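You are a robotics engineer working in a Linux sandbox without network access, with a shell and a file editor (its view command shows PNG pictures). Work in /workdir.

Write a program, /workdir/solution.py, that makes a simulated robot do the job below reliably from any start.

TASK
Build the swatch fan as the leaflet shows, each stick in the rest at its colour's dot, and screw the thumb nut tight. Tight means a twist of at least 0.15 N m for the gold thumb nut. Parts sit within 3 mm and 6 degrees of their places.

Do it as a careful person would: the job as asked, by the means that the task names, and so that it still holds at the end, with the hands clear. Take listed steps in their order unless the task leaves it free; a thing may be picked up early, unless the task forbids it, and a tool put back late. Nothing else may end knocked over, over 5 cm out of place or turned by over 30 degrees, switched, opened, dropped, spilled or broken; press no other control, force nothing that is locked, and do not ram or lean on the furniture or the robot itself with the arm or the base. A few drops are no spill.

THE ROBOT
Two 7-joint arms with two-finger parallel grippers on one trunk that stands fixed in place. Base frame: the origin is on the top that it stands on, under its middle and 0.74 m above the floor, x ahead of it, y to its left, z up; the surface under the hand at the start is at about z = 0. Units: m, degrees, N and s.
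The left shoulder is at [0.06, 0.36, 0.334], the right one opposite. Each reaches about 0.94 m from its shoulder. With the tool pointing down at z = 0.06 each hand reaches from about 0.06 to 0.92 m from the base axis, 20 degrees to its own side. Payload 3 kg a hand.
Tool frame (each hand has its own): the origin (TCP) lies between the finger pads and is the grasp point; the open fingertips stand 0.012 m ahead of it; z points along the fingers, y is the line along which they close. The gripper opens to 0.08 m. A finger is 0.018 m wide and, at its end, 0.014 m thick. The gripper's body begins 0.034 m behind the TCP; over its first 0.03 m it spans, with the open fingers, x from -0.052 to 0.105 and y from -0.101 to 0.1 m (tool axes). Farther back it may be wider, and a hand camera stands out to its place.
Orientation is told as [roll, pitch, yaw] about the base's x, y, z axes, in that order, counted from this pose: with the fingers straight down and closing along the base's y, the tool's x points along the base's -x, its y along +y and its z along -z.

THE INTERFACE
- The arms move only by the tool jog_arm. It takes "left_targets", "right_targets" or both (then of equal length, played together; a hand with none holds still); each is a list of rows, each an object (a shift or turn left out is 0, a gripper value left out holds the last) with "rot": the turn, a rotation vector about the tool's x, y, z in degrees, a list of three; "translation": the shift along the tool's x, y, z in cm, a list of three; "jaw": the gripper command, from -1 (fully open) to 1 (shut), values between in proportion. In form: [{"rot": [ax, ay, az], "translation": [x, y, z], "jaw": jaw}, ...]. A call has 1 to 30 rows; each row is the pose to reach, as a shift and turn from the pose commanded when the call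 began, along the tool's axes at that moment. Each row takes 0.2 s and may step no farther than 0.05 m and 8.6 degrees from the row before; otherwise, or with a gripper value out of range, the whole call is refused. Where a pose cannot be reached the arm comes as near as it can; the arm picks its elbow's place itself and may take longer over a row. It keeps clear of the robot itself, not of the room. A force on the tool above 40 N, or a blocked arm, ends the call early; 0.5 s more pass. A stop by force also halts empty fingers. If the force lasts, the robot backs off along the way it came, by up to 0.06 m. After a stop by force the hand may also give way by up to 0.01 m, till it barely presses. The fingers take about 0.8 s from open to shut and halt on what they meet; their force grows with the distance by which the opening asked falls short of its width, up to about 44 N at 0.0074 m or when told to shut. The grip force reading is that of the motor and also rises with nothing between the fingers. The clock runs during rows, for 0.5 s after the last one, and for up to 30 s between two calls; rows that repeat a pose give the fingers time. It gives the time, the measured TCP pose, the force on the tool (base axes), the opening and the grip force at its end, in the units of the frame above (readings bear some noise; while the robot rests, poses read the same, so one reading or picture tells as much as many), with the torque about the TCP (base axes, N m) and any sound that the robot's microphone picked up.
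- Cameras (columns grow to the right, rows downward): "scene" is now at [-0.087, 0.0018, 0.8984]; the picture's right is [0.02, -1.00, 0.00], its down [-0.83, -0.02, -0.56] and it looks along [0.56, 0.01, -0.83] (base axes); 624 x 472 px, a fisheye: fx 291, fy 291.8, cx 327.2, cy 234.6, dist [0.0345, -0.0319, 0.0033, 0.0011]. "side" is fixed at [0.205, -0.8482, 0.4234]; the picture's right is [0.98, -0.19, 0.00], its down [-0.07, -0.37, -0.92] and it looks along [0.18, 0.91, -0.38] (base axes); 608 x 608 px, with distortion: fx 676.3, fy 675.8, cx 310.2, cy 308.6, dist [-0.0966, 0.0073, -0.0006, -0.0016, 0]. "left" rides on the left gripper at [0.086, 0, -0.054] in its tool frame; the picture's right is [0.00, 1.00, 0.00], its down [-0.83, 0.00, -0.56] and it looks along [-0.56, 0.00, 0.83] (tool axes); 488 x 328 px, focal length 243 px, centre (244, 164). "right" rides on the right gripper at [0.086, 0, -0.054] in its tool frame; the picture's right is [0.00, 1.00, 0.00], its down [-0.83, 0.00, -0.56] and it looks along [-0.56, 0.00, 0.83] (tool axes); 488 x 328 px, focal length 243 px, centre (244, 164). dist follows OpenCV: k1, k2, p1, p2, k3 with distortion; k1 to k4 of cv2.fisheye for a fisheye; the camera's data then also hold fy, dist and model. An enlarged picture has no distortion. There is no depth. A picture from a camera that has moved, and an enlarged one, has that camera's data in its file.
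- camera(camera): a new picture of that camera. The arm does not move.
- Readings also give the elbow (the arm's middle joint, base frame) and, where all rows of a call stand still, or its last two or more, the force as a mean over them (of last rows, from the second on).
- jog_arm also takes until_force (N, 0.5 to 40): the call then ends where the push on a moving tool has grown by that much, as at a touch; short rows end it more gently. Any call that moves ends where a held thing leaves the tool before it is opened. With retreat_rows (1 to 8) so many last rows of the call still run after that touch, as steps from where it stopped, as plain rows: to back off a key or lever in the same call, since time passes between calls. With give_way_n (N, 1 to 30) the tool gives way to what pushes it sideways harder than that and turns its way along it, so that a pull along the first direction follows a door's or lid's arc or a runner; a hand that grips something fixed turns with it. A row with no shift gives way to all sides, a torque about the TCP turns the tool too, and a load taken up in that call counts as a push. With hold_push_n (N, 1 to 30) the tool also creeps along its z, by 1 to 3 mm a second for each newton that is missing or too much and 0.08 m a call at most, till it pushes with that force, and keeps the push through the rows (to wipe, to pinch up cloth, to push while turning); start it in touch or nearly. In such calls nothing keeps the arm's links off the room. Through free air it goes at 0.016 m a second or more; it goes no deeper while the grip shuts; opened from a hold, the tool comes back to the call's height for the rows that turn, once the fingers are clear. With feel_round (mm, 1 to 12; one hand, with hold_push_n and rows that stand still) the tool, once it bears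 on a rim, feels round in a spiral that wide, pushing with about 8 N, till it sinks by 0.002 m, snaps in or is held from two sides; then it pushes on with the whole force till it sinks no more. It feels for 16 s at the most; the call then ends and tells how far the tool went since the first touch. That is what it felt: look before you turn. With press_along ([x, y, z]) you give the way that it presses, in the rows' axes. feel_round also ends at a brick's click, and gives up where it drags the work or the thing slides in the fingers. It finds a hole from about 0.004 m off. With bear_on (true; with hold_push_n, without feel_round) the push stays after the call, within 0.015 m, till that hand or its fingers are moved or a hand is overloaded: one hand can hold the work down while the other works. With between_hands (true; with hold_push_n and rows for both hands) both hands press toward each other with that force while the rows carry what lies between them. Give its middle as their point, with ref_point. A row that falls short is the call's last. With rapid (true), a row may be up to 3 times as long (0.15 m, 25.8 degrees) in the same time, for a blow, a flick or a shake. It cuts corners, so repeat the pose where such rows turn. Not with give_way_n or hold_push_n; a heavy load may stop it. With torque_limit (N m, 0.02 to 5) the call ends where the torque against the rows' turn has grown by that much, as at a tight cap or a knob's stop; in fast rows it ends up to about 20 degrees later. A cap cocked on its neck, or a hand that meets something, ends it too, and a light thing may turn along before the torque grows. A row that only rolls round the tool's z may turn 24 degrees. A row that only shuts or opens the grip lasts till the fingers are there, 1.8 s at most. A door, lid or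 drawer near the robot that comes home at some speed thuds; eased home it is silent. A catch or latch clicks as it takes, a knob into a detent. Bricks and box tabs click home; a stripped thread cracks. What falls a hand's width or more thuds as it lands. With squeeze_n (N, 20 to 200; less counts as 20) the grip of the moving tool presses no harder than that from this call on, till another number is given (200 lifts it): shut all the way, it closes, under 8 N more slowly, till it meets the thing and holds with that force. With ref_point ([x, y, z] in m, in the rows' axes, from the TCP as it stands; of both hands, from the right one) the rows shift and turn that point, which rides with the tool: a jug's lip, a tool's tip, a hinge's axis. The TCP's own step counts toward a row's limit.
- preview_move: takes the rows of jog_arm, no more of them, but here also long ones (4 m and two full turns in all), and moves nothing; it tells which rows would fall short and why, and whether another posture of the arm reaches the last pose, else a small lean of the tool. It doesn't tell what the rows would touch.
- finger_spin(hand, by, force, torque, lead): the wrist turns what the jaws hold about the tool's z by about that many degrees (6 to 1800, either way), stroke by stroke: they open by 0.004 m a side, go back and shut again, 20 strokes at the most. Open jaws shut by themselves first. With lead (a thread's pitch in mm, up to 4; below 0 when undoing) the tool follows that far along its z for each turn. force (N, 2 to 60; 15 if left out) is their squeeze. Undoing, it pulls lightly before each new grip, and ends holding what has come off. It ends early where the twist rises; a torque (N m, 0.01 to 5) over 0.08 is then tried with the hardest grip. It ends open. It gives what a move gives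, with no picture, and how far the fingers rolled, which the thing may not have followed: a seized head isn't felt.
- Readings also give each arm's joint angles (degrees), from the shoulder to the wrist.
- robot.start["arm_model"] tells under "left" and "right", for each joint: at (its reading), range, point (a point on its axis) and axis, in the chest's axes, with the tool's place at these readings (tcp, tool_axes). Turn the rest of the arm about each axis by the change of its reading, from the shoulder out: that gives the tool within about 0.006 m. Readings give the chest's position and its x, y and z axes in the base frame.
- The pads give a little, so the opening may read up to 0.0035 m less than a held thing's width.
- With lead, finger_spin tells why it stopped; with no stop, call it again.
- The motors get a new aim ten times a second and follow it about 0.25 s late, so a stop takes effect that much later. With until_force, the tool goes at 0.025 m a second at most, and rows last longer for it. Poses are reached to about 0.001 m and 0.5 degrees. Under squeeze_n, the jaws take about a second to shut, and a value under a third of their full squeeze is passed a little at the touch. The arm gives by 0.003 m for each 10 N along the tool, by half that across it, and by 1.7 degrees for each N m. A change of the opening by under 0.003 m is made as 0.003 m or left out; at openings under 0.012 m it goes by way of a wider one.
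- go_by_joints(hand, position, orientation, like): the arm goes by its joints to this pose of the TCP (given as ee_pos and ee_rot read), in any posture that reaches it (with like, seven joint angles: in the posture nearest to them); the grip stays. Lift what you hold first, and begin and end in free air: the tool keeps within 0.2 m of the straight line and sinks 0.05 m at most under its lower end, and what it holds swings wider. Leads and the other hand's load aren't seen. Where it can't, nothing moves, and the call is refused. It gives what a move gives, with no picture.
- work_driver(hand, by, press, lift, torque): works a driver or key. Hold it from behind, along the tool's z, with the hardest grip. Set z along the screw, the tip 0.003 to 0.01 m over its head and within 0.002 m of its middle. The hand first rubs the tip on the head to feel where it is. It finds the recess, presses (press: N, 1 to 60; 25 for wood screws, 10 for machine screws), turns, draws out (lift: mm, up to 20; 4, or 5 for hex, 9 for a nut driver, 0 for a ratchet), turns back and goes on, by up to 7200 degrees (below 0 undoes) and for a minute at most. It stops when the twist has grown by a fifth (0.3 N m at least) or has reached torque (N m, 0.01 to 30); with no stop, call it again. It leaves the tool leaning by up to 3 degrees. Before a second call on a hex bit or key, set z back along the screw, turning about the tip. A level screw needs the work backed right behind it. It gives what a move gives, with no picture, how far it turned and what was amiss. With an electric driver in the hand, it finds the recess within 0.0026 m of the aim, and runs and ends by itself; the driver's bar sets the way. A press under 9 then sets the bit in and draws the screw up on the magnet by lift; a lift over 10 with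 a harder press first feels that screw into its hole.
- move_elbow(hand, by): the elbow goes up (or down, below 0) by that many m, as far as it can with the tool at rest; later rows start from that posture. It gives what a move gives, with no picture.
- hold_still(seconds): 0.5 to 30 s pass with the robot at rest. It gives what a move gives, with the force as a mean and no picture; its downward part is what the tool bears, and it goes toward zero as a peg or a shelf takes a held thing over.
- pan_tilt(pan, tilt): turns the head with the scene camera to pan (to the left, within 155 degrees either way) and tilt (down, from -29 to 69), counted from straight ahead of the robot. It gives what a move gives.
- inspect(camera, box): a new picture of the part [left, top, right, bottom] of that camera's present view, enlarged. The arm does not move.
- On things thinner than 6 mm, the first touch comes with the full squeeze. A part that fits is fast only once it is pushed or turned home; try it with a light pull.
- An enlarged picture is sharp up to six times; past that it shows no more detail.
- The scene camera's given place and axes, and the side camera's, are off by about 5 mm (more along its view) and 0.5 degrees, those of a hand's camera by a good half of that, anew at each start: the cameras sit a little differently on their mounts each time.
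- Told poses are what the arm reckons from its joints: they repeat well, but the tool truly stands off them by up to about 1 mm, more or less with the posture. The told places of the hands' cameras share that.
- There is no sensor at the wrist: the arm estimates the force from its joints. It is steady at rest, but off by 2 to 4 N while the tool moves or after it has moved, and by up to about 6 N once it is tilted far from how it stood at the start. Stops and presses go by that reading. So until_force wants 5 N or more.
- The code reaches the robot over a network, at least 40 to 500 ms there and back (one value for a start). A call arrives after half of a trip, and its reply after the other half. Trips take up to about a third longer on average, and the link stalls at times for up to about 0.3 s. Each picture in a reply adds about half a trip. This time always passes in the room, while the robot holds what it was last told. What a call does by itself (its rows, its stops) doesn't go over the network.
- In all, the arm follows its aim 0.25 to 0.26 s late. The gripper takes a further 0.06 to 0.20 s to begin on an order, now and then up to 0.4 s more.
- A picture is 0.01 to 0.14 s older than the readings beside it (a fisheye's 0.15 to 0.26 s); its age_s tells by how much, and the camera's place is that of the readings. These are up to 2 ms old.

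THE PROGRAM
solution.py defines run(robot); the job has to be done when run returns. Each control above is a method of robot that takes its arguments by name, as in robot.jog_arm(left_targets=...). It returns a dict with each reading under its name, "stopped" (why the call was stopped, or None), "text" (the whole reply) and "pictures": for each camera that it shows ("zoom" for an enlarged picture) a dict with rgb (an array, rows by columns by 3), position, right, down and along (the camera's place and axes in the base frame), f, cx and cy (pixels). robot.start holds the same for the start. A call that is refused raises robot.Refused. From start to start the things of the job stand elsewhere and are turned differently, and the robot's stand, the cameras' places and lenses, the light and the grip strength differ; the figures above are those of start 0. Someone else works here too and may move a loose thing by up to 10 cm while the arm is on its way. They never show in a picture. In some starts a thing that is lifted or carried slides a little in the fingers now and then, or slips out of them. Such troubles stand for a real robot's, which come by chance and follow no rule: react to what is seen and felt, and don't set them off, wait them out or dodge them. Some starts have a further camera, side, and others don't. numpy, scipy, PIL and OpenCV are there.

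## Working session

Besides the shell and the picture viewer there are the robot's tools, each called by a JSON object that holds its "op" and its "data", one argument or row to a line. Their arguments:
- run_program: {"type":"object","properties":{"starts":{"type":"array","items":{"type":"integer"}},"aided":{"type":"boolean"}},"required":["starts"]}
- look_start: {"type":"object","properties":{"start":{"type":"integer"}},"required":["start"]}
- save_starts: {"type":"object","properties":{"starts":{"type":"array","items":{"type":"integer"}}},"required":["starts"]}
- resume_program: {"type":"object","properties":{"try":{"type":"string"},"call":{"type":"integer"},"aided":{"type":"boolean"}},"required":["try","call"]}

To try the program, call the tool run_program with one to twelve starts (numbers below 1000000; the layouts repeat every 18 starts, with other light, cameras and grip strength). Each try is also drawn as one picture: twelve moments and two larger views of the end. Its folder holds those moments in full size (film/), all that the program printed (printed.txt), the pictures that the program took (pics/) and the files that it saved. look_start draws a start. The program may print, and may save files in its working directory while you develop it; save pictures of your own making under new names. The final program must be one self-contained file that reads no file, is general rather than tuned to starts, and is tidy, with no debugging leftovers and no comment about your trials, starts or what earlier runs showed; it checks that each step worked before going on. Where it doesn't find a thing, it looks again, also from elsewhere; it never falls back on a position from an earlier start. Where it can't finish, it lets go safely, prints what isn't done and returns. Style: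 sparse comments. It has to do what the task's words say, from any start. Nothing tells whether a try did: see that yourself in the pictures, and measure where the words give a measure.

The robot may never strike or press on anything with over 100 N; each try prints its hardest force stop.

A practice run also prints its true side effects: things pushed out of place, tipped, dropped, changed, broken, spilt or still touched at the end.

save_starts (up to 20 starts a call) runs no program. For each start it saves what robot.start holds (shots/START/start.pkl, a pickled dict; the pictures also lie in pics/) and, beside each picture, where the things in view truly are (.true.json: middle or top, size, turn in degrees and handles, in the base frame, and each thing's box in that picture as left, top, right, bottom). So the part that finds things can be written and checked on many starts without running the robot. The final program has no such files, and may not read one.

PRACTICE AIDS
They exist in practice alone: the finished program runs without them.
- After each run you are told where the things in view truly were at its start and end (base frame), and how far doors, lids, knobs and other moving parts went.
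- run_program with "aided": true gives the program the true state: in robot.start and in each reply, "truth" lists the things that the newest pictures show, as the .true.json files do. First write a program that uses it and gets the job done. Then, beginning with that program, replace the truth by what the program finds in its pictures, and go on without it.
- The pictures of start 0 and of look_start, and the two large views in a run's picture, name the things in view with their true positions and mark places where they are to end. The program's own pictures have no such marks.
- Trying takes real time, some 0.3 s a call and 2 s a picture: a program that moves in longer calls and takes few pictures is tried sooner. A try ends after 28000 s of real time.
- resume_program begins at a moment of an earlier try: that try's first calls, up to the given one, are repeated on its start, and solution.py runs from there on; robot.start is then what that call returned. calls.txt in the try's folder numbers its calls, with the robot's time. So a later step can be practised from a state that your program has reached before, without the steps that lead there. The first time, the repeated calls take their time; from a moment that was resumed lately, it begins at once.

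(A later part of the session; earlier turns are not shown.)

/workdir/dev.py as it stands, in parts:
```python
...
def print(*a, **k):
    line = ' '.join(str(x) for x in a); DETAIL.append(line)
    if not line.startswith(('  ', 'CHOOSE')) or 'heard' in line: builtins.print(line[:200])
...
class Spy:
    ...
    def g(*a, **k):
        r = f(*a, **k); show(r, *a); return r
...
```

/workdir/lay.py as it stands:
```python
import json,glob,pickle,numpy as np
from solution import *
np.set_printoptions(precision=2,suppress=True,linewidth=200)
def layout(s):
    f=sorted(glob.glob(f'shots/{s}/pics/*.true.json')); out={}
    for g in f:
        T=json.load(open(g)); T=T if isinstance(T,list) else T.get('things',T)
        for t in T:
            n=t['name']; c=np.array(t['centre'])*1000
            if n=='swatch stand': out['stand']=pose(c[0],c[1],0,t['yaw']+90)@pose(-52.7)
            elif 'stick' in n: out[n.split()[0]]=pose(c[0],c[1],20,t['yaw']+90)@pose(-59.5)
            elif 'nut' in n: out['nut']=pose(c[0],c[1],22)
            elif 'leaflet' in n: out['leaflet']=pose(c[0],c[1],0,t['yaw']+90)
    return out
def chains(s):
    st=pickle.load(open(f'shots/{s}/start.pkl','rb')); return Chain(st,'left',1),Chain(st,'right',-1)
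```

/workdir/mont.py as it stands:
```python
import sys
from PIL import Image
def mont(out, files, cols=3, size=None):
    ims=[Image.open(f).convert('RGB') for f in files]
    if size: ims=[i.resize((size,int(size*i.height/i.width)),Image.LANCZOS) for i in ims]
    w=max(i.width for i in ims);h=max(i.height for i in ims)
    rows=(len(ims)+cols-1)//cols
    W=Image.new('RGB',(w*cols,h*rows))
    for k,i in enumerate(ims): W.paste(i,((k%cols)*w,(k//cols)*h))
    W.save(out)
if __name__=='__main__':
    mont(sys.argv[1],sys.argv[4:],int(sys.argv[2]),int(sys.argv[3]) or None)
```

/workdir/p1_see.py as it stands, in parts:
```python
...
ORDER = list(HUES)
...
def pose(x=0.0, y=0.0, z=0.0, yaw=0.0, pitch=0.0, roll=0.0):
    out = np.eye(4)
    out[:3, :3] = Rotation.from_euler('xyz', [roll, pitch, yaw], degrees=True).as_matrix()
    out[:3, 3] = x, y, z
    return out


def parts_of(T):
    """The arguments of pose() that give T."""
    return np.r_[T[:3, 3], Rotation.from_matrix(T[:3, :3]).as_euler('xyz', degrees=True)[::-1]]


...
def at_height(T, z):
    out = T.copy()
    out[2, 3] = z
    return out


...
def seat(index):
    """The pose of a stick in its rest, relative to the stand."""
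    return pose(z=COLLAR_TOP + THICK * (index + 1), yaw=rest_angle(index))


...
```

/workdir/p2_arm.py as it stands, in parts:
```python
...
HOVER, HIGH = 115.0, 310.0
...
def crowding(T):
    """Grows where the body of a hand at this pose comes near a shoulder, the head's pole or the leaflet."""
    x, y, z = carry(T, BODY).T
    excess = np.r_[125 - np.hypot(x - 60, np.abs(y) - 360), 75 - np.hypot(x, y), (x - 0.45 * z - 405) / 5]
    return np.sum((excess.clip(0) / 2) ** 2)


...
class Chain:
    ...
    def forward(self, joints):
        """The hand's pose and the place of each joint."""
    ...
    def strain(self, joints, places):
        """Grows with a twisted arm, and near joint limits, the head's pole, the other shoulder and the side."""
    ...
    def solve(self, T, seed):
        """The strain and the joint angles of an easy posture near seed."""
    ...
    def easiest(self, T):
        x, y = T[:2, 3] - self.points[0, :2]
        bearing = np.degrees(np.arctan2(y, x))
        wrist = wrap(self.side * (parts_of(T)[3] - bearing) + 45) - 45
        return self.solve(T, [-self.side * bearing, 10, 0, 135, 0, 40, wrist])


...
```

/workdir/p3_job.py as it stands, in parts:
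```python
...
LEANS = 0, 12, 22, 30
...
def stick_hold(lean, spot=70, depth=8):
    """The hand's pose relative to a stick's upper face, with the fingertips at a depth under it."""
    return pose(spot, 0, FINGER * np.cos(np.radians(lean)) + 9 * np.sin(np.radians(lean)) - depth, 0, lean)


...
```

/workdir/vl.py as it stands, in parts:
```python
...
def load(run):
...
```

```bash
cd /workdir; for r in runs/023_* runs/035_* runs/034_*; do echo $r $(grep -c POSTURE $r/detail.txt) $(grep -c REFUSED $r/detail.txt) $(grep -c SHORT $r/detail.txt); done
```

```text
runs/023_start19 2 0 0
runs/023_start20 3 0 0
runs/023_start26 3 1 0
runs/023_start27 2 3 1
runs/023_start28 0 4 1
runs/023_start34 0 22 22
runs/023_start35 2 1 0
runs/023_start7 0 0 0
runs/035_start11 11 26 20
runs/035_start13 7 9 12
runs/035_start15 0 21 13
runs/035_start3 1 0 0
runs/035_start4 2 41 39
runs/035_start5 4 0 2
runs/035_start6 1 4 0
runs/035_start7 3 49 49
runs/034_start12 6 11 0
runs/034_start13 0 5 5
runs/034_start2 0 0 0
runs/034_start3 1 41 3
runs/034_start8 3 16 6
runs/034_start9 0 1 0
```

```bash
cd /workdir; for r in runs/023_*; do echo "== $r"; grep -h "POSTURE\|REFUSED\|SHORT\|CHOOSE" $r/detail.txt | sed 's/ {.*//' | cut -c1-200 | head -24; done
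```

```text
== runs/023_start19
CHOOSE purple right 0
  # POSTURE 15 right [ 93.   0. -23. 143.   8.  40.  67.] [ 67.   0.   2. 144.   8.  40.  67.]
CHOOSE blue right 22
  # POSTURE 71 right [ 56.   3.  -2. 151.  -8.  43. -13.] [ 43.   3.  11. 151.  -8.  43. -12.]
CHOOSE teal right 30
CHOOSE green right 0
CHOOSE yellow right 0
CHOOSE yellow right 12
CHOOSE orange left 0
CHOOSE red right 0
CHOOSE nut left 0
CHOOSE strokes left
== runs/023_start20
CHOOSE purple right 0
CHOOSE blue left 0
  # POSTURE 65 left [ 50.  -1.  20. 146.   1.  35. 119.] [  7.  -1.  63. 146.   1.  35. 119.]
CHOOSE teal left 0
CHOOSE green left 30
  # POSTURE 140 left [ 38.   3.   1. 152.   4.  40.  -7.] [ 51.  -1.  -8. 156.   5.  39.  -5.]
  # POSTURE 151 left [ 34.   3.  -0. 150.  -1.  56.  -4.] [ 23.   0.  12. 154.   0.  55.  -3.]
CHOOSE yellow left 12
CHOOSE orange left 0
CHOOSE red right 0
CHOOSE nut left 180
CHOOSE strokes left
== runs/023_start26
CHOOSE purple right 0
  # POSTURE 20 right [ 64.  -1.   0. 147.   0.  35.  44.] [ 91.  -1. -27. 147.  -1.  34.  45.]
  # POSTURE 22 right [ 74.   1. -14. 144.  -0.  35.   6.] [ 88.   1. -28. 144.   0.  35.   5.]
CHOOSE blue right 22
CHOOSE teal left 0
CHOOSE green left 30
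CHOOSE yellow right 0
CHOOSE orange left 0
CHOOSE red left 30
  # POSTURE 255 left [ 32.   7.  -1. 144.  -2.  59.  -2.] [ 20.   2.  15. 151.  -1.  57.   0.]
CHOOSE nut left 180
  # 278 go_by_joints REFUSED it found no way there; nothing moved
CHOOSE strokes left
== runs/023_start27
CHOOSE purple right 0
CHOOSE blue right 30
  # POSTURE 66 right [ 51.   3.  -1. 151.  -6.  53.  -7.] [ 36.   2.  14. 151.  -6.  53.  -7.]
CHOOSE teal right 30
  # POSTURE 97 right [ 34.  -0.  -0. 154.   2.  55.  -0.] [ 24.  -3.  12. 157.   4.  54.   0.]
CHOOSE green right 0
CHOOSE yellow right 0
CHOOSE orange left 0
CHOOSE red right 0
CHOOSE nut left 180
  # 276 go_by_joints REFUSED it found no way there; nothing moved
CHOOSE nut left 225
  # 297 go_by_joints REFUSED it found no way there; nothing moved
  # 309 go_by_joints REFUSED it found no way there; nothing moved
  # SHORT 310 left [ 164.75 -217.77  114.9  -103.86    9.52    2.35] [ 189.11 -264.2   115.   -119.4     5.3     0.5 ] [ 30.9  53.2  58.  100.5 -54.5  63.4  -9.1]
CHOOSE strokes left
== runs/023_start28
CHOOSE purple right 0
CHOOSE blue left 0
CHOOSE teal left 0
CHOOSE green right 12
CHOOSE yellow right 0
CHOOSE orange right 30
CHOOSE red right 0
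CHOOSE nut left 180
  # 274 go_by_joints REFUSED it found no way there; nothing moved
CHOOSE nut left 180
  # 284 go_by_joints REFUSED it found no way there; nothing moved
  # 286 go_by_joints REFUSED it found no way there; nothing moved
  # 298 go_by_joints REFUSED it found no way there; nothing moved
  # SHORT 299 left [ 155.31 -223.79  114.8  -137.98    9.94   -4.88] [ 186.88 -263.6   114.4  -156.3     5.2    -3.6 ] [ 27.1  60.3  65.5  99.  -62.3  70.6 -42.8]
CHOOSE strokes left
== runs/023_start34
CHOOSE purple right 0
CHOOSE blue left 0
CHOOSE teal left 0
CHOOSE green left 22
CHOOSE yellow left 0
  # 213 go_by_joints REFUSED it found no way there; nothing moved
  # SHORT 214 right [340.   237.71 306.37   0.69  -0.45  -0.28] [340.03 297.75 279.6    0.5   -0.    -0.1 ] [65.  32.8  2.5 79.4 -1.6 67.9 67.3]
  # 247 go_by_joints REFUSED it found no way there; nothing moved
  # SHORT 248 right [340.   240.93 306.68  91.31   0.5   -0.91] [340.33 297.75 279.9  118.     0.5   -0.5 ] [ 65.5  32.7   2.   79.5  -1.9  67.8 -50. ]
  # 263 go_by_joints REFUSED it found no way there; nothing moved
  # SHORT 264 left [ 340.   -241.96  307.78  -91.25    0.43    0.76] [ 339.86 -300.49  281.6  -118.3     0.5     0.5 ] [ 65.8  33.3   2.   78.3  -1.9  68.4 -50.3]
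  # 291 go_by_joints REFUSED it found no way there; nothing moved
  # SHORT 292 right [340.   238.99 306.92   0.7   -0.48  -0.35] [339.93 299.15 279.3    0.5   -0.2   -0.2 ] [65.2 33.1  2.4 78.9 -1.8 68.2 67.4]
  # 325 go_by_joints REFUSED it found no way there; nothing moved
  # SHORT 326 right [340.   238.94 306.59  91.24   0.44  -0.91] [339.43 296.85 280.7  118.1    0.4   -0.8 ] [ 65.6  32.2   2.   80.3  -2.   67.2 -50. ]
  # 341 go_by_joints REFUSED it found no way there; nothing moved
  # SHORT 342 left [ 340.   -239.47  306.87  -91.08    0.33    0.67] [ 339.96 -297.89  280.6  -118.4     0.4     0.7 ] [ 65.8  32.7   1.8  79.5  -1.8  67.6 -50.4]
  # 369 go_by_joints REFUSED it found no way there; nothing moved
  # SHORT 370 right [340.   238.89 307.32   0.65  -0.42  -0.27] [339.93 299.05 279.9    0.5   -0.1   -0.1 ] [65.3 32.9  2.3 79.1 -1.4 68.  67.2]
  # 403 go_by_joints REFUSED it found no way there; nothing moved
  # SHORT 404 right [340.   240.56 306.44  91.16   0.53  -0.73] [339.93 297.35 280.5  117.5    0.3   -0.4 ] [ 65.7  32.5   1.8  79.7  -1.6  67.7 -49.8]
  # 419 go_by_joints REFUSED it found no way there; nothing moved
  # SHORT 420 left [ 340.   -239.59  307.3   -90.74    0.23    0.46] [ 339.86 -298.09  279.7  -118.2     0.2     0.2 ] [ 66.2  32.9   1.1  79.2  -1.   67.9 -50.7]
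  # 447 go_by_joints REFUSED it found no way there; nothing moved
== runs/023_start35
CHOOSE purple right 0
CHOOSE blue left 0
CHOOSE teal left 0
CHOOSE green left 22
  # POSTURE 151 left [ 36.   3.   0. 150.  -1.  49.  -2.] [ 21.   3.  14. 150.  -2.  49.  -1.]
CHOOSE yellow left 22
CHOOSE orange left 0
CHOOSE red right 0
CHOOSE nut left 180
  # 302 go_by_joints REFUSED it found no way there; nothing moved
CHOOSE strokes right
CHOOSE strokes right
  # POSTURE 347 right [  71.   -2.   -0.  149.   -0.   33. -154.] [  87.   -2.  -17.  149.   -1.   33. -153.]
CHOOSE strokes left
== runs/023_start7
CHOOSE purple left 22
CHOOSE blue left 0
CHOOSE teal left 0
CHOOSE green left 30
CHOOSE yellow right 0
CHOOSE orange right 0
CHOOSE red right 0
CHOOSE nut left 0
CHOOSE strokes left
```

```bash
cd /workdir; cat > an24.py <<'EOF'
from lay import *
import types
for s in range(18):
    L=layout(s); ch=chains(s)
    def eff(c,T):
        st,j=c.easiest(T); return max(st,c.solve(at_height(T,HOVER),j)[0])+crowding(T)
    row=[]
    for i,k in enumerate(ORDER):
        if k not in L: row.append(k+' ?'); continue
        best=[]
        for c in ch:
            e=min((eff(c,L[k]@stick_hold(l))+eff(c,L['stand']@seat(i)@stick_hold(l)),l,eff(c,L[k]@stick_hold(l))) for l in LEANS)
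            best.append(f'{e[0]:.0f}({e[2]:.0f})/{e[1]}')
        row.append(k[:3]+' '+' '.join(best))
    print(s,parts_of(L['stand'])[[0,1,3]].round(),' | '.join(row),flush=True)
EOF
time python3 an24.py
```

```text
0 [244. -38.  -2.] pur 2(0)/12 0(0)/0 | blu 1(0)/12 0(0)/30 | tea 0(0)/0 0(0)/30 | gre 0(0)/12 0(0)/0 | yel 0(0)/12 0(0)/0 | ora 0(0)/0 2(0)/30 | red 0(0)/12 7(0)/22
1 [250.  25.  94.] pur 4(0)/30 0(0)/0 | blu 5(0)/0 1(0)/22 | tea 7(0)/0 0(0)/30 | gre 16(7)/12 0(0)/0 | yel 4(1)/22 0(0)/0 | ora 0(0)/0 0(0)/22 | red 1(0)/30 0(0)/0
2 [ 257.   -0. -112.] pur 0(0)/30 0(0)/0 | blu 0(0)/0 3(0)/30 | tea 0(0)/0 11(2)/22 | gre 0(0)/30 2(0)/0 | yel 1(0)/22 2(0)/0 | ora 0(0)/0 4(0)/22 | red 3(0)/30 0(0)/0
3 [264. -48.   6.] pur 7(0)/22 0(0)/0 | blu 1(0)/12 1(1)/30 | tea 0(0)/0 1(1)/30 | gre 0(0)/22 0(0)/0 | yel 0(0)/12 0(0)/0 | ora 0(0)/0 2(0)/30 | red 0(0)/30 3(0)/22
4 [282. -56.   6.] pur 9(1)/22 0(0)/0 | blu 1(0)/12 0(0)/30 | tea 0(0)/0 0(0)/30 | gre 1(1)/30 0(0)/0 | yel 0(0)/22 0(0)/0 | ora 0(0)/0 1(0)/30 | red 0(0)/30 3(0)/12
5 [269. 118.  -3.] pur 9(0)/30 0(0)/0 | blu 2(0)/22 0(0)/12 | tea 1(0)/12 0(0)/22 | gre 0(0)/22 585(585)/0 | yel 0(0)/22 0(0)/0 | ora 0(0)/0 1(0)/12 | red 0(0)/22 58(51)/0
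6 [133.   2.  -4.] pur 32(21)/0 0(0)/0 | blu 4(0)/30 1(1)/30 | tea 0(0)/0 2(2)/30 | gre 5(5)/30 1(0)/22 | yel 1(1)/30 1(0)/0 | ora 0(0)/0 6(0)/30 | red 4(4)/30 9(0)/12
7 [ 325.  115. -166.] pur 0(0)/30 4(0)/22 | blu 0(0)/0 0(0)/12 | tea 1(0)/0 1(1)/12 | gre 4(0)/30 276(276)/0 | yel 10(1)/22 0(0)/0 | ora 13(0)/0 0(0)/0 | red 19(7)/12 3(3)/0
8 [267.  60.   5.] pur 7(0)/30 0(0)/0 | blu 2(0)/12 0(0)/22 | tea 0(0)/0 0(0)/30 | gre 0(0)/30 0(0)/0 | yel 0(0)/30 0(0)/0 | ora 0(0)/0 1(0)/12 | red 0(0)/30 1(0)/12
9 [215. -13.  76.] pur 5(0)/22 0(0)/0 | blu 3(0)/0 1(1)/30 | tea 4(0)/0 2(2)/30 | gre 8(1)/22 0(0)/0 | yel 2(0)/22 0(0)/0 | ora 0(0)/0 0(0)/30 | red 0(0)/30 0(0)/0
10 [237. -36.  99.] pur 4(1)/30 1(0)/0 | blu 0(0)/0 3(1)/30 | tea 0(0)/0 4(3)/30 | gre 26(13)/22 0(0)/12 | yel 5(0)/30 0(0)/0 | ora 1(0)/12 0(0)/30 | red 4(3)/30 0(0)/0
11 [241. -50.   4.] pur 6(0)/22 0(0)/0 | blu 1(0)/12 0(0)/30 | tea 0(0)/0 0(0)/30 | gre 0(0)/30 0(0)/0 | yel 0(0)/22 0(0)/0 | ora 0(0)/0 2(0)/30 | red 0(0)/30 7(0)/22
12 [243.  -5.   9.] pur 11(0)/22 0(0)/0 | blu 2(0)/12 0(0)/30 | tea 0(0)/0 1(1)/30 | gre 0(0)/22 0(0)/0 | yel 0(0)/30 0(0)/0 | ora 0(0)/0 2(0)/30 | red 0(0)/30 2(0)/12
13 [273. -30.   0.] pur 3(2)/12 0(0)/0 | blu 1(0)/12 0(0)/30 | tea 0(0)/0 0(0)/30 | gre 0(0)/30 0(0)/0 | yel 0(0)/12 0(0)/0 | ora 0(0)/0 2(0)/22 | red 0(0)/30 3(0)/12
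14 [222. -40.  -8.] pur 5(1)/30 0(0)/0 | blu 2(0)/22 7(6)/30 | tea 1(0)/22 8(7)/30 | gre 3(3)/30 0(0)/12 | yel 0(0)/30 0(0)/0 | ora 0(0)/0 8(4)/30 | red 2(2)/30 9(0)/12
15 [218.   5.  -2.] pur 8(3)/30 0(0)/0 | blu 2(0)/12 1(1)/30 | tea 0(0)/0 2(2)/30 | gre 7(6)/30 0(0)/22 | yel 1(1)/30 0(0)/0 | ora 0(0)/0 3(0)/30 | red 5(5)/30 6(0)/22
16 [ 261.  -11. -105.] pur 0(0)/12 0(0)/0 | blu 0(0)/0 3(0)/30 | tea 0(0)/0 5(0)/30 | gre 0(0)/30 5(0)/0 | yel 0(0)/12 3(0)/0 | ora 0(0)/0 6(0)/22 | red 2(0)/22 0(0)/0
17 [206.  54. -65.] pur 1(0)/22 0(0)/0 | blu 0(0)/0 1(0)/30 | tea 0(0)/0 2(1)/30 | gre 0(0)/30 2(0)/12 | yel 0(0)/30 8(0)/0 | ora 0(0)/0 9(5)/12 | red 1(0)/22 0(0)/0
real	1m32.456s
user	1m32.330s
sys	0m0.084s
```

```bash
cd /workdir; python3 mont.py a.png 6 300 $(for s in $(seq 0 17); do echo shots/$s/pics/000_scene.png; done) 2>&1 | tail -2; ls shots/0/pics; python3 -c "
import json,glob
for s in (0,5,7,12):
    n=set()
    for f in glob.glob(f'shots/{s}/pics/*.true.json'):
        T=json.load(open(f)); T=T if isinstance(T,list) else T.get('things',T)
        n|={t['name'] for t in T}
    print(s,sorted(n))
"
```

```text
000_left.json
000_left.png
000_left.true.json
000_right.json
000_right.png
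000_right.true.json
000_scene.json
000_scene.png
000_scene.true.json
000_side.json
000_side.png
000_side.true.json
0 ['blue display stick', 'gold thumb nut', 'green display stick', 'orange display stick', 'parts board', 'purple display stick', 'red display stick', 'swatch fan leaflet', 'swatch stand', 'teal display stick', 'yellow display stick']
5 ['blue display stick', 'gold thumb nut', 'green display stick', 'orange display stick', 'parts board', 'purple display stick', 'purple towel', 'red display stick', 'swatch fan leaflet', 'swatch stand', 'teal display stick', 'yellow display stick']
7 ['blue display stick', 'gold thumb nut', 'green display stick', 'orange display stick', 'parts board', 'purple display stick', 'red display stick', 'swatch fan leaflet', 'swatch stand', 'teal display stick', 'yellow display stick']
12 ['blue display stick', 'gold thumb nut', 'green display stick', 'orange display stick', 'parts board', 'purple display stick', 'red display stick', 'swatch fan leaflet', 'swatch stand', 'teal display stick', 'yellow display stick']
```

View /workdir/a.png

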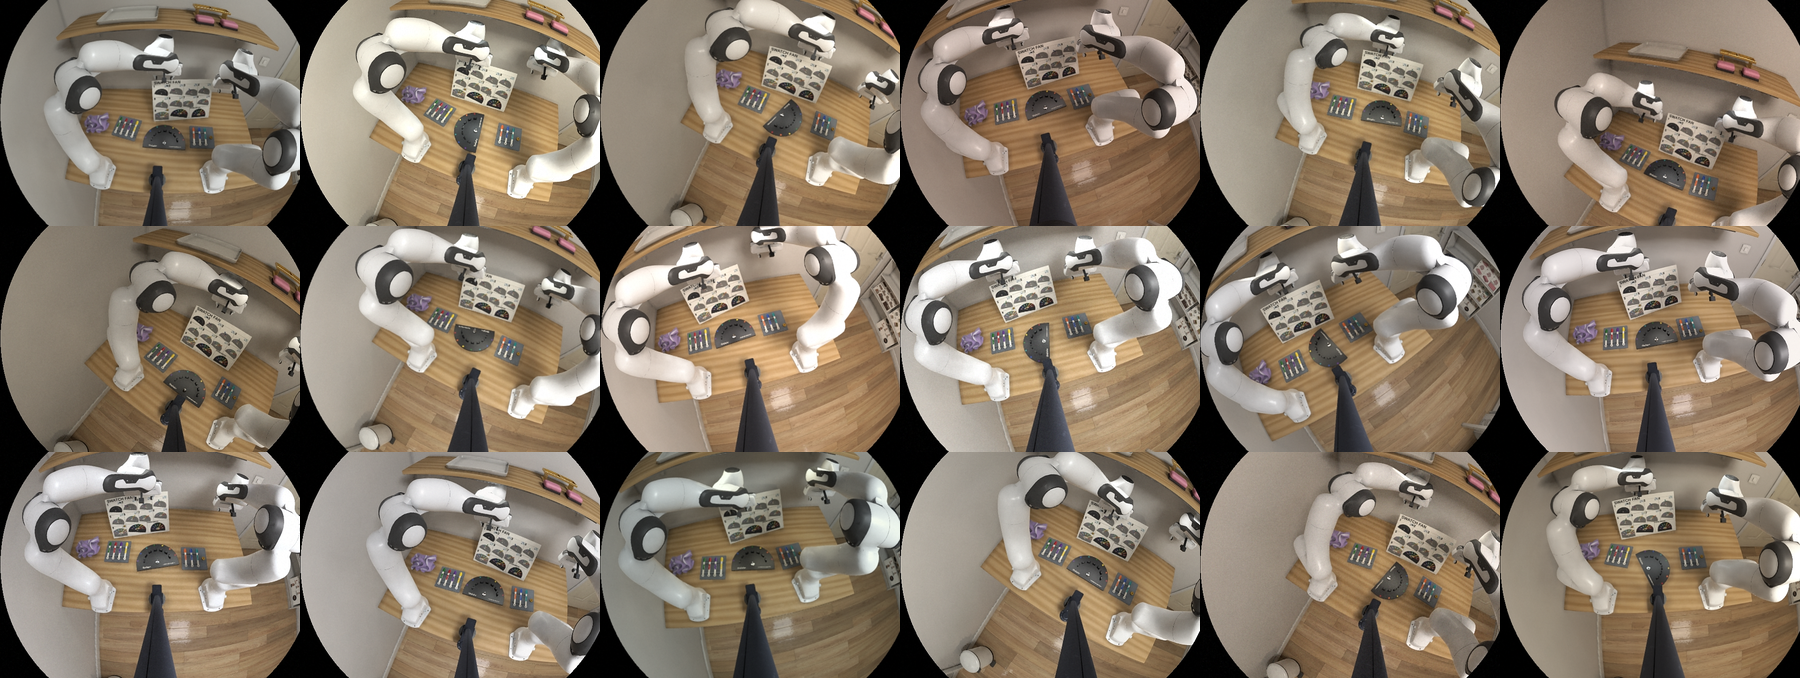

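```bash
cd /workdir; grep -n "preview" *.py | head; cat > an25.py <<'EOF'
from lay import *
import re,sys
for d in sorted(glob.glob('runs/03[45]_*')+glob.glob('runs/026_*')+glob.glob('runs/023_*')):
    s=int(d.split('start')[1])%18; ch=dict(zip(('left','right'),chains(s)))
    seen=set()
    for l in open(d+'/detail.txt'):
        m=re.match(r'  # POSTURE (\d+) (\w+) \[(.*?)\] \[(.*?)\]',l)
        if m:
            c=ch[m[2]]; a,b=[np.array(x.split(),float) for x in (m[3],m[4])]
            Ta,pa=c.forward(a); Tb,pb=c.forward(b)
            st=(c.strain(a,pa)**2).sum()
            if st>2 or abs(pb[3][1])>430: print(d[5:],'POST',m[1],m[2],a,b,'strain %.1f'%st,'elbow',pa[3].round(),pb[3].round(),'tcp',Ta[:3,3].round())
        m=re.match(r'  # SHORT (\d+) (\w+) \[(.*?)\] \[(.*?)\] \[(.*?)\]',l)
        if m:
            c=ch[m[2]]; g,p,b=[np.array(x.split(),float) for x in (m[3],m[4],m[5])]
            key=tuple((g[:3]/20).round())
            if key in seen: continue
            seen.add(key)
            Tb,pb=c.forward(b); print(d[5:],'SHORT',m[1],m[2],g.round(),'strain %.1f'%c.easiest(pose(*g))[0],'crowd %.1f'%crowding(pose(*g)),b,'elbow',pb[3].round())
EOF
python3 an25.py | cut -c1-220
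```

```text
023_start20 POST 65 left [ 50.  -1.  20. 146.   1.  35. 119.] [  7.  -1.  63. 146.   1.  35. 119.] strain 19.2 elbow [ 85. 287. 651.] [ 83. 283. 651.] tcp [215. -65. 177.]
023_start27 SHORT 310 left [ 165. -218.  115. -104.   10.    2.] strain 0.0 crowd 3.9 [ 30.9  53.2  58.  100.5 -54.5  63.4  -9.1] elbow [264. 157. 488.]
023_start28 SHORT 299 left [ 155. -224.  115. -138.   10.   -5.] strain 0.0 crowd 95.0 [ 27.1  60.3  65.5  99.  -62.3  70.6 -42.8] elbow [285. 161. 461.]
023_start34 SHORT 214 right [340. 238. 306.   1.  -0.  -0.] strain 0.0 crowd 0.0 [65.  32.8  2.5 79.4 -1.6 67.9 67.3] elbow [ 158. -141.  555.]
023_start34 SHORT 264 left [ 340. -242.  308.  -91.    0.    1.] strain 0.0 crowd 0.0 [ 65.8  33.3   2.   78.3  -1.9  68.4 -50.3] elbow [157. 138. 553.]
023_start34 SHORT 562 right [340. 123. 324.  46.  -0.  -1.] strain 0.0 crowd 0.0 [ 65.7  32.5   1.8  79.9  -1.9  67.6 -49.7] elbow [ 156. -141.  556.]
026_start12 SHORT 246 left [ 277. -103.   55.   20.    0.    0.] strain 0.0 crowd 0.0 [ 64.3  23.4   0.5 134.4  -0.9  22.3  85.2] elbow [146. 178. 591.]
026_start12 SHORT 247 left [ 277. -102.  115.   20.   -0.    0.] strain 0.0 crowd 0.0 [ 64.1  16.1   0.8 135.5  -0.7  28.3  85.1] elbow [132. 209. 615.]
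026_start16 POST 56 left [118.   4. -48. 145.  10.  35.  89.] [ 85.  -1. -15. 145.   4.  39.  94.] strain 2.6 elbow [ 78. 263. 645.] [ 88. 288. 651.] tcp [215. -64. 155.]
026_start16 SHORT 568 right [340. 238. 307.   1.  -1.  -0.] strain 0.0 crowd 0.0 [65.  32.3  2.8 80.1 -2.3 67.5 67.6] elbow [ 157. -142.  557.]
026_start16 SHORT 584 left [ 340. -240.  307.   -1.   -0.    0.] strain 0.0 crowd 0.0 [64.8 33.2  2.9 78.6 -1.8 68.4 67.4] elbow [159. 139. 553.]
026_start16 SHORT 621 left [ 340. -123.  324.  -46.   -0.    1.] strain 0.0 crowd 0.0 [ 65.5  32.8   2.1  79.4  -1.8  67.8 -51. ] elbow [157. 140. 555.]
026_start16 SHORT 645 right [340. 122. 324.   0.  -0.  -0.] strain 0.0 crowd 0.0 [65.  32.6  2.7 79.7 -1.8 68.  67.4] elbow [ 158. -141.  556.]
034_start12 POST 269 right [  6.   7.  41. 159.  56.   3. -71.] [ 25.  -7.  39. 168.  77.   7. -72.] strain 3.1 elbow [ 154. -296.  640.] [  61. -302.  656.] tcp [ 362. -104.   98.]
034_start12 POST 270 right [ -21.   10.   60.  160.   85.   -6. -107.] [ -96.    8.  145.  164.  142.   -8. -154.] strain 6.9 elbow [ 175. -328.  638.] [ 109. -342.  656.] tcp [ 378. -199.   91.]
034_start12 POST 279 right [ -50.   11.   80.  158.  110.  -10. -131.] [ -77.    8.  104.  158.  141.  -10. -162.] strain 12.0 elbow [ 170. -365.  642.] [ 143. -366.  650.] tcp [ 381. -261.  105.]
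034_start12 POST 280 right [-25.   5.  60. 153.  82.   7. -85.] [-12. -15.  60. 165. 104.  17. -88.] strain 6.7 elbow [ 152. -324.  645.] [  34. -281.  650.] tcp [ 438. -153.  134.]
034_start12 POST 281 right [  1.  -1.  40. 148.  55.  23. -39.] [  8. -14.  43. 158.  70.  25. -42.] strain 3.0 elbow [ 117. -306.  651.] [  34. -307.  655.] tcp [421. -48. 184.]
034_start13 SHORT 107 right [340. 238. 307.   1.  -1.  -0.] strain 0.0 crowd 0.0 [64.9 32.3  2.6 80.2 -1.7 67.5 67.4] elbow [ 158. -142.  557.]
034_start13 SHORT 157 left [ 340. -240.  308.  -91.    0.    1.] strain 0.0 crowd 0.0 [ 65.9  33.2   1.6  78.7  -1.5  68.  -51.2] elbow [157. 138. 553.]
034_start3 POST 19 left [107.   7. -45. 143.  13.  36.  78.] [ 72.   1. -11. 143.   5.  40.  85.] strain 2.3 elbow [ 88. 251. 641.] [102. 283. 649.] tcp [278. -43. 148.]
034_start3 SHORT 38 left [ 238. -324.  115.  -72.    1.    1.] strain 0.0 crowd 450.1 [ 50.5  56.9  35.7  72.8 -34.5  61.2   7.8] elbow [215.  97. 451.]
034_start3 SHORT 333 right [340. 240. 307.   1.  -1.  -0.] strain 0.0 crowd 0.0 [65.4 32.8  2.2 79.3 -2.  67.9 67.4] elbow [ 157. -140.  555.]
034_start8 POST 244 right [  6.   6.  41. 161.  57.   3. -71.] [ 25.  -8.  39. 170.  77.   7. -72.] strain 3.2 elbow [ 149. -296.  642.] [  56. -305.  656.] tcp [ 353. -118.   93.]
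034_start8 SHORT 246 right [ 268. -195.  115.   60.  -14.   -4.] strain 9.8 crowd 0.0 [  4.  -17.4  61.2 173.7  90.1  12.9 -82.3] elbow [  -1. -292.  647.]
034_start8 SHORT 248 right [ 268. -264.  115.   59.   -8.   -6.] strain 12.1 crowd 0.0 [  5.1 -16.3  59.9 173.8  89.3  11.6 -82. ] elbow [   5. -293.  649.]
034_start8 SHORT 250 right [ 262. -294.  115.   60.    0.    0.] strain 605.8 crowd 0.0 [  5.  -16.3  59.7 173.9  89.5  11.7 -82.5] elbow [   5. -293.  649.]
034_start8 SHORT 254 right [ 270. -225.  113.   60.  -11.   -7.] strain 10.6 crowd 0.0 [  2.7 -17.6  62.1 173.8  89.3  13.1 -82. ] elbow [  -2. -290.  647.]
034_start8 SHORT 256 right [ 270. -274.  113.   60.   -4.   -7.] strain 13.3 crowd 0.0 [  2.5 -17.2  62.  173.8  90.   12.8 -83. ] elbow [   1. -289.  647.]
035_start11 POST 51 left [115.   7. -50. 144.  14.  37.  81.] [ 82.   0. -18. 144.   4.  41.  88.] strain 2.9 elbow [ 79. 251. 641.] [ 96. 286. 650.] tcp [252. -44. 144.]
035_start11 SHORT 154 right [357.  68.  31.  51.  -0.  -0.] strain 0.0 crowd 0.0 [ 53.8  29.6   1.3 131.3  -2.2  19.    5.5] elbow [ 193. -175.  568.]
035_start11 SHORT 173 right [ 307. -283.   29.    3.    0.    0.] strain 4.5 crowd 0.0 [-47.7 -67.4 105.3 170.5 100.5  65.3 -40.3] elbow [-83. -84. 435.]
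035_start11 SHORT 175 right [ 306. -283.  115.    3.    0.   -0.] strain 76.9 crowd 0.0 [-39.4 -73.2  90.2 173.7  87.6  73.4 -35.2] elbow [-121. -104.  425.]
035_start11 POST 245 right [ -3.   1.  44. 148.  71.  15. -33.] [  9. -14.  45. 160.  91.  17. -37.] strain 4.2 elbow [ 128. -306.  649.] [  31. -305.  655.] tcp [441. -66. 178.]
035_start11 POST 246 right [-30.   8.  66. 153. 107.  -6. -75.] [-15. -10.  62. 165. 114.   6. -66.] strain 9.4 elbow [ 165. -333.  642.] [  63. -285.  652.] tcp [ 414. -201.  122.]
035_start11 POST 253 right [104. -20. -66. 159. 100. -12. -72.] [ 64. -20. -16. 168. 140.  -6. -98.] strain 8.8 elbow [ 152. -416.  642.] [  66. -400.  658.] tcp [ 392. -187.  160.]
035_start11 POST 254 right [ 88. -20. -44. 159.  67.   6. -36.] [ 90. -32. -29. 172.  76.  -7. -31.] strain 3.9 elbow [ 116. -414.  651.] [ 100. -466.  640.] tcp [391. -72. 225.]
035_start11 POST 345 right [ 95.  28. -49. 168.  21.  33.  13.] [ 46. -14. -20. 172. -27.  59.  43.] strain 5.9 elbow [ 105. -159.  587.] [  80. -380.  659.] tcp [ 239. -313.   15.]
035_start11 SHORT 352 right [ 172. -333.  115.   -6.   42.  -24.] strain 15.3 crowd 165.0 [ 79.4 -31.2 -73.5 172.9 -34.9  74.7  45.9] elbow [ 111. -516.  616.]
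035_start11 SHORT 354 right [ 146. -341.  115.  -18.   48.  -28.] strain 19.9 crowd 252.5 [ 79.4 -31.2 -73.5 172.9 -34.8  74.6  45.9] elbow [ 111. -516.  616.]
035_start11 SHORT 356 right [ 201. -336.  115.  -14.   32.  -16.] strain 61.5 crowd 65.6 [ 73.  -44.3 -78.4 173.7 -45.7  77.5  56.2] elbow [  76. -583.  572.]
035_start11 SHORT 385 right [340. 237. 307.   1.  -0.  -0.] strain 0.0 crowd 0.0 [65.1 32.1  2.5 80.4 -1.6 67.5 67.3] elbow [ 157. -143.  558.]
035_start11 SHORT 401 left [ 340. -239.  307.   -1.   -0.    0.] strain 0.0 crowd 0.0 [65.2 33.   2.5 79.  -1.9 68.1 67.5] elbow [158. 139. 554.]
035_start11 POST 445 right [ 96.  21. -47. 156.  40.  57.   9.] [ 97.  -5. -57. 160.  13.  60.  32.] strain 3.1 elbow [ 103. -189.  609.] [ 127. -334.  653.] tcp [ 207. -172.   42.]
035_start11 SHORT 478 right [340. 121. 324.   0.  -0.  -0.] strain 0.0 crowd 0.0 [65.3 31.9  2.1 80.6 -1.4 67.5 67. ] elbow [ 156. -143.  559.]
035_start11 POST 541 right [ 96.  21. -48. 156.  40.  57.   9.] [ 98.  -4. -57. 160.  13.  60.  31.] strain 3.2 elbow [ 104. -190.  609.] [ 125. -328.  652.] tcp [ 212. -174.   43.]
035_start13 SHORT 155 left [300. 204.  55.   3.   0.   0.] strain 8.0 crowd 0.0 [104.5  -4.3 -81.4 173.7 -31.5   8.1  57.1] elbow [142. 351. 650.]
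035_start13 SHORT 190 right [340. 240. 308.   1.  -1.  -0.] strain 0.0 crowd 0.0 [65.1 33.2  2.7 78.6 -2.1 68.1 67.7] elbow [ 158. -139.  553.]
035_start13 POST 315 left [ 75.  -5. -42. 150. -34.  33.  13.] [ 74. -18. -33. 162. -42.  39.  28.] strain 2.4 elbow [122. 342. 654.] [ 95. 403. 656.] tcp [435. 130. 178.]
035_start13 POST 395 left [ 75.  -5. -44. 148. -37.  35.  32.] [ 68. -27. -24. 168. -43.  45.  50.] strain 2.7 elbow [124. 344. 654.] [ 63. 443. 650.] tcp [456. 144. 188.]
035_start13 POST 474 left [ 74.  -5. -44. 148. -37.  35.  32.] [ 66. -26. -22. 168. -42.  44.  50.] strain 2.7 elbow [124. 345. 654.] [ 60. 436. 652.] tcp [460. 150. 188.]
035_start15 SHORT 724 left [  86. -244.  115.  -60.    0.    0.] strain 0.7 crowd 655.9 [ 63.4  18.7  17.7 122.4 -11.   40.5  40.6] elbow [116. 192. 608.]
035_start3 POST 50 left [107.   7. -45. 143.  13.  36.  78.] [ 68.   1.  -7. 143.   5.  40.  84.] strain 2.3 elbow [ 88. 251. 641.] [102. 283. 649.] tcp [278. -43. 148.]
035_start4 POST 106 left [105.  33. -44. 156.  45.  68.  21.] [ 70.  -0. -21. 163.  16.  71.  46.] strain 3.0 elbow [ 58. 131. 567.] [114. 298. 650.] tcp [134. 208.  22.]
035_start4 SHORT 113 left [134. 304. 114.  24.  32.  46.] strain 12.5 crowd 11.0 [ 96.4 -37.5 -77.5 173.  -37.4  74.1  78.9] elbow [160. 528. 595.]
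035_start4 SHORT 115 left [104. 330. 114.  39.  34.  60.] strain 10.7 crowd 209.4 [ 96.4 -37.5 -77.5 173.  -37.5  74.1  79. ] elbow [160. 528. 595.]
035_start4 SHORT 117 left [120. 329. 114.  42.  28.  52.] strain 57.3 crowd 266.8 [ 96.4 -37.5 -77.5 173.  -37.5  74.1  79. ] elbow [160. 528. 595.]
035_start4 SHORT 149 right [340. 239. 307.   1.  -0.  -0.] strain 0.0 crowd 0.0 [65.3 33.6  2.5 78.2 -1.9 68.2 67.6] elbow [ 159. -137.  552.]
035_start4 SHORT 172 left [554. 282. 327.   0.   0.  -0.] strain 0.0 crowd 7.5 [  6.3  -7.6   3.1 128.1   0.9  59.7   8.6] elbow [ 99. 351. 658.]
035_start4 SHORT 246 left [ 340. -239.  307.  -91.    0.    1.] strain 0.0 crowd 0.0 [ 65.8  32.5   1.8  79.7  -1.9  68.1 -49.3] elbow [156. 141. 556.]
035_start4 SHORT 467 left [ 340. -121.  324.  -45.   -0.    0.] strain 0.0 crowd 0.0 [ 66.7  31.2   0.2  81.8  -0.6  66.9 -49.1] elbow [152. 145. 561.]
035_start5 SHORT 428 right [394. 223.  32.   4.   0.   0.] strain 0.0 crowd 0.0 [59.1 46.3  1.2 96.9 -1.3 36.7 56.7] elbow [ 205. -114.  493.]
035_start5 SHORT 567 left [352. 158.  54. -24.  -0.   0.] strain 0.2 crowd 0.0 [ 34.5  11.3   0.2 162.6   0.5   6.   10.3] elbow [177. 279. 628.]
035_start7 SHORT 678 right [340. 237. 306.   1.  -0.  -0.] strain 0.0 crowd 0.0 [65.6 32.4  1.9 80.  -1.6 67.7 67.3] elbow [ 156. -141.  557.]
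035_start7 SHORT 694 left [ 340. -239.  307.   -1.   -0.    0.] strain 0.0 crowd 0.0 [65.2 33.2  2.4 78.7 -1.5 68.1 67.2] elbow [159. 139. 553.]
035_start7 SHORT 1127 left [ 340. -122.  325.   -0.   -0.    0.] strain 0.0 crowd 0.0 [65.2 32.9  2.3 79.2 -1.6 68.1 67.2] elbow [158. 140. 555.]
035_start7 SHORT 1573 right [340. 122. 325.  45.  -0.  -0.] strain 0.0 crowd 0.0 [ 66.4  32.7   0.8  79.4  -0.9  68.  -50.4] elbow [ 155. -139.  555.]
```

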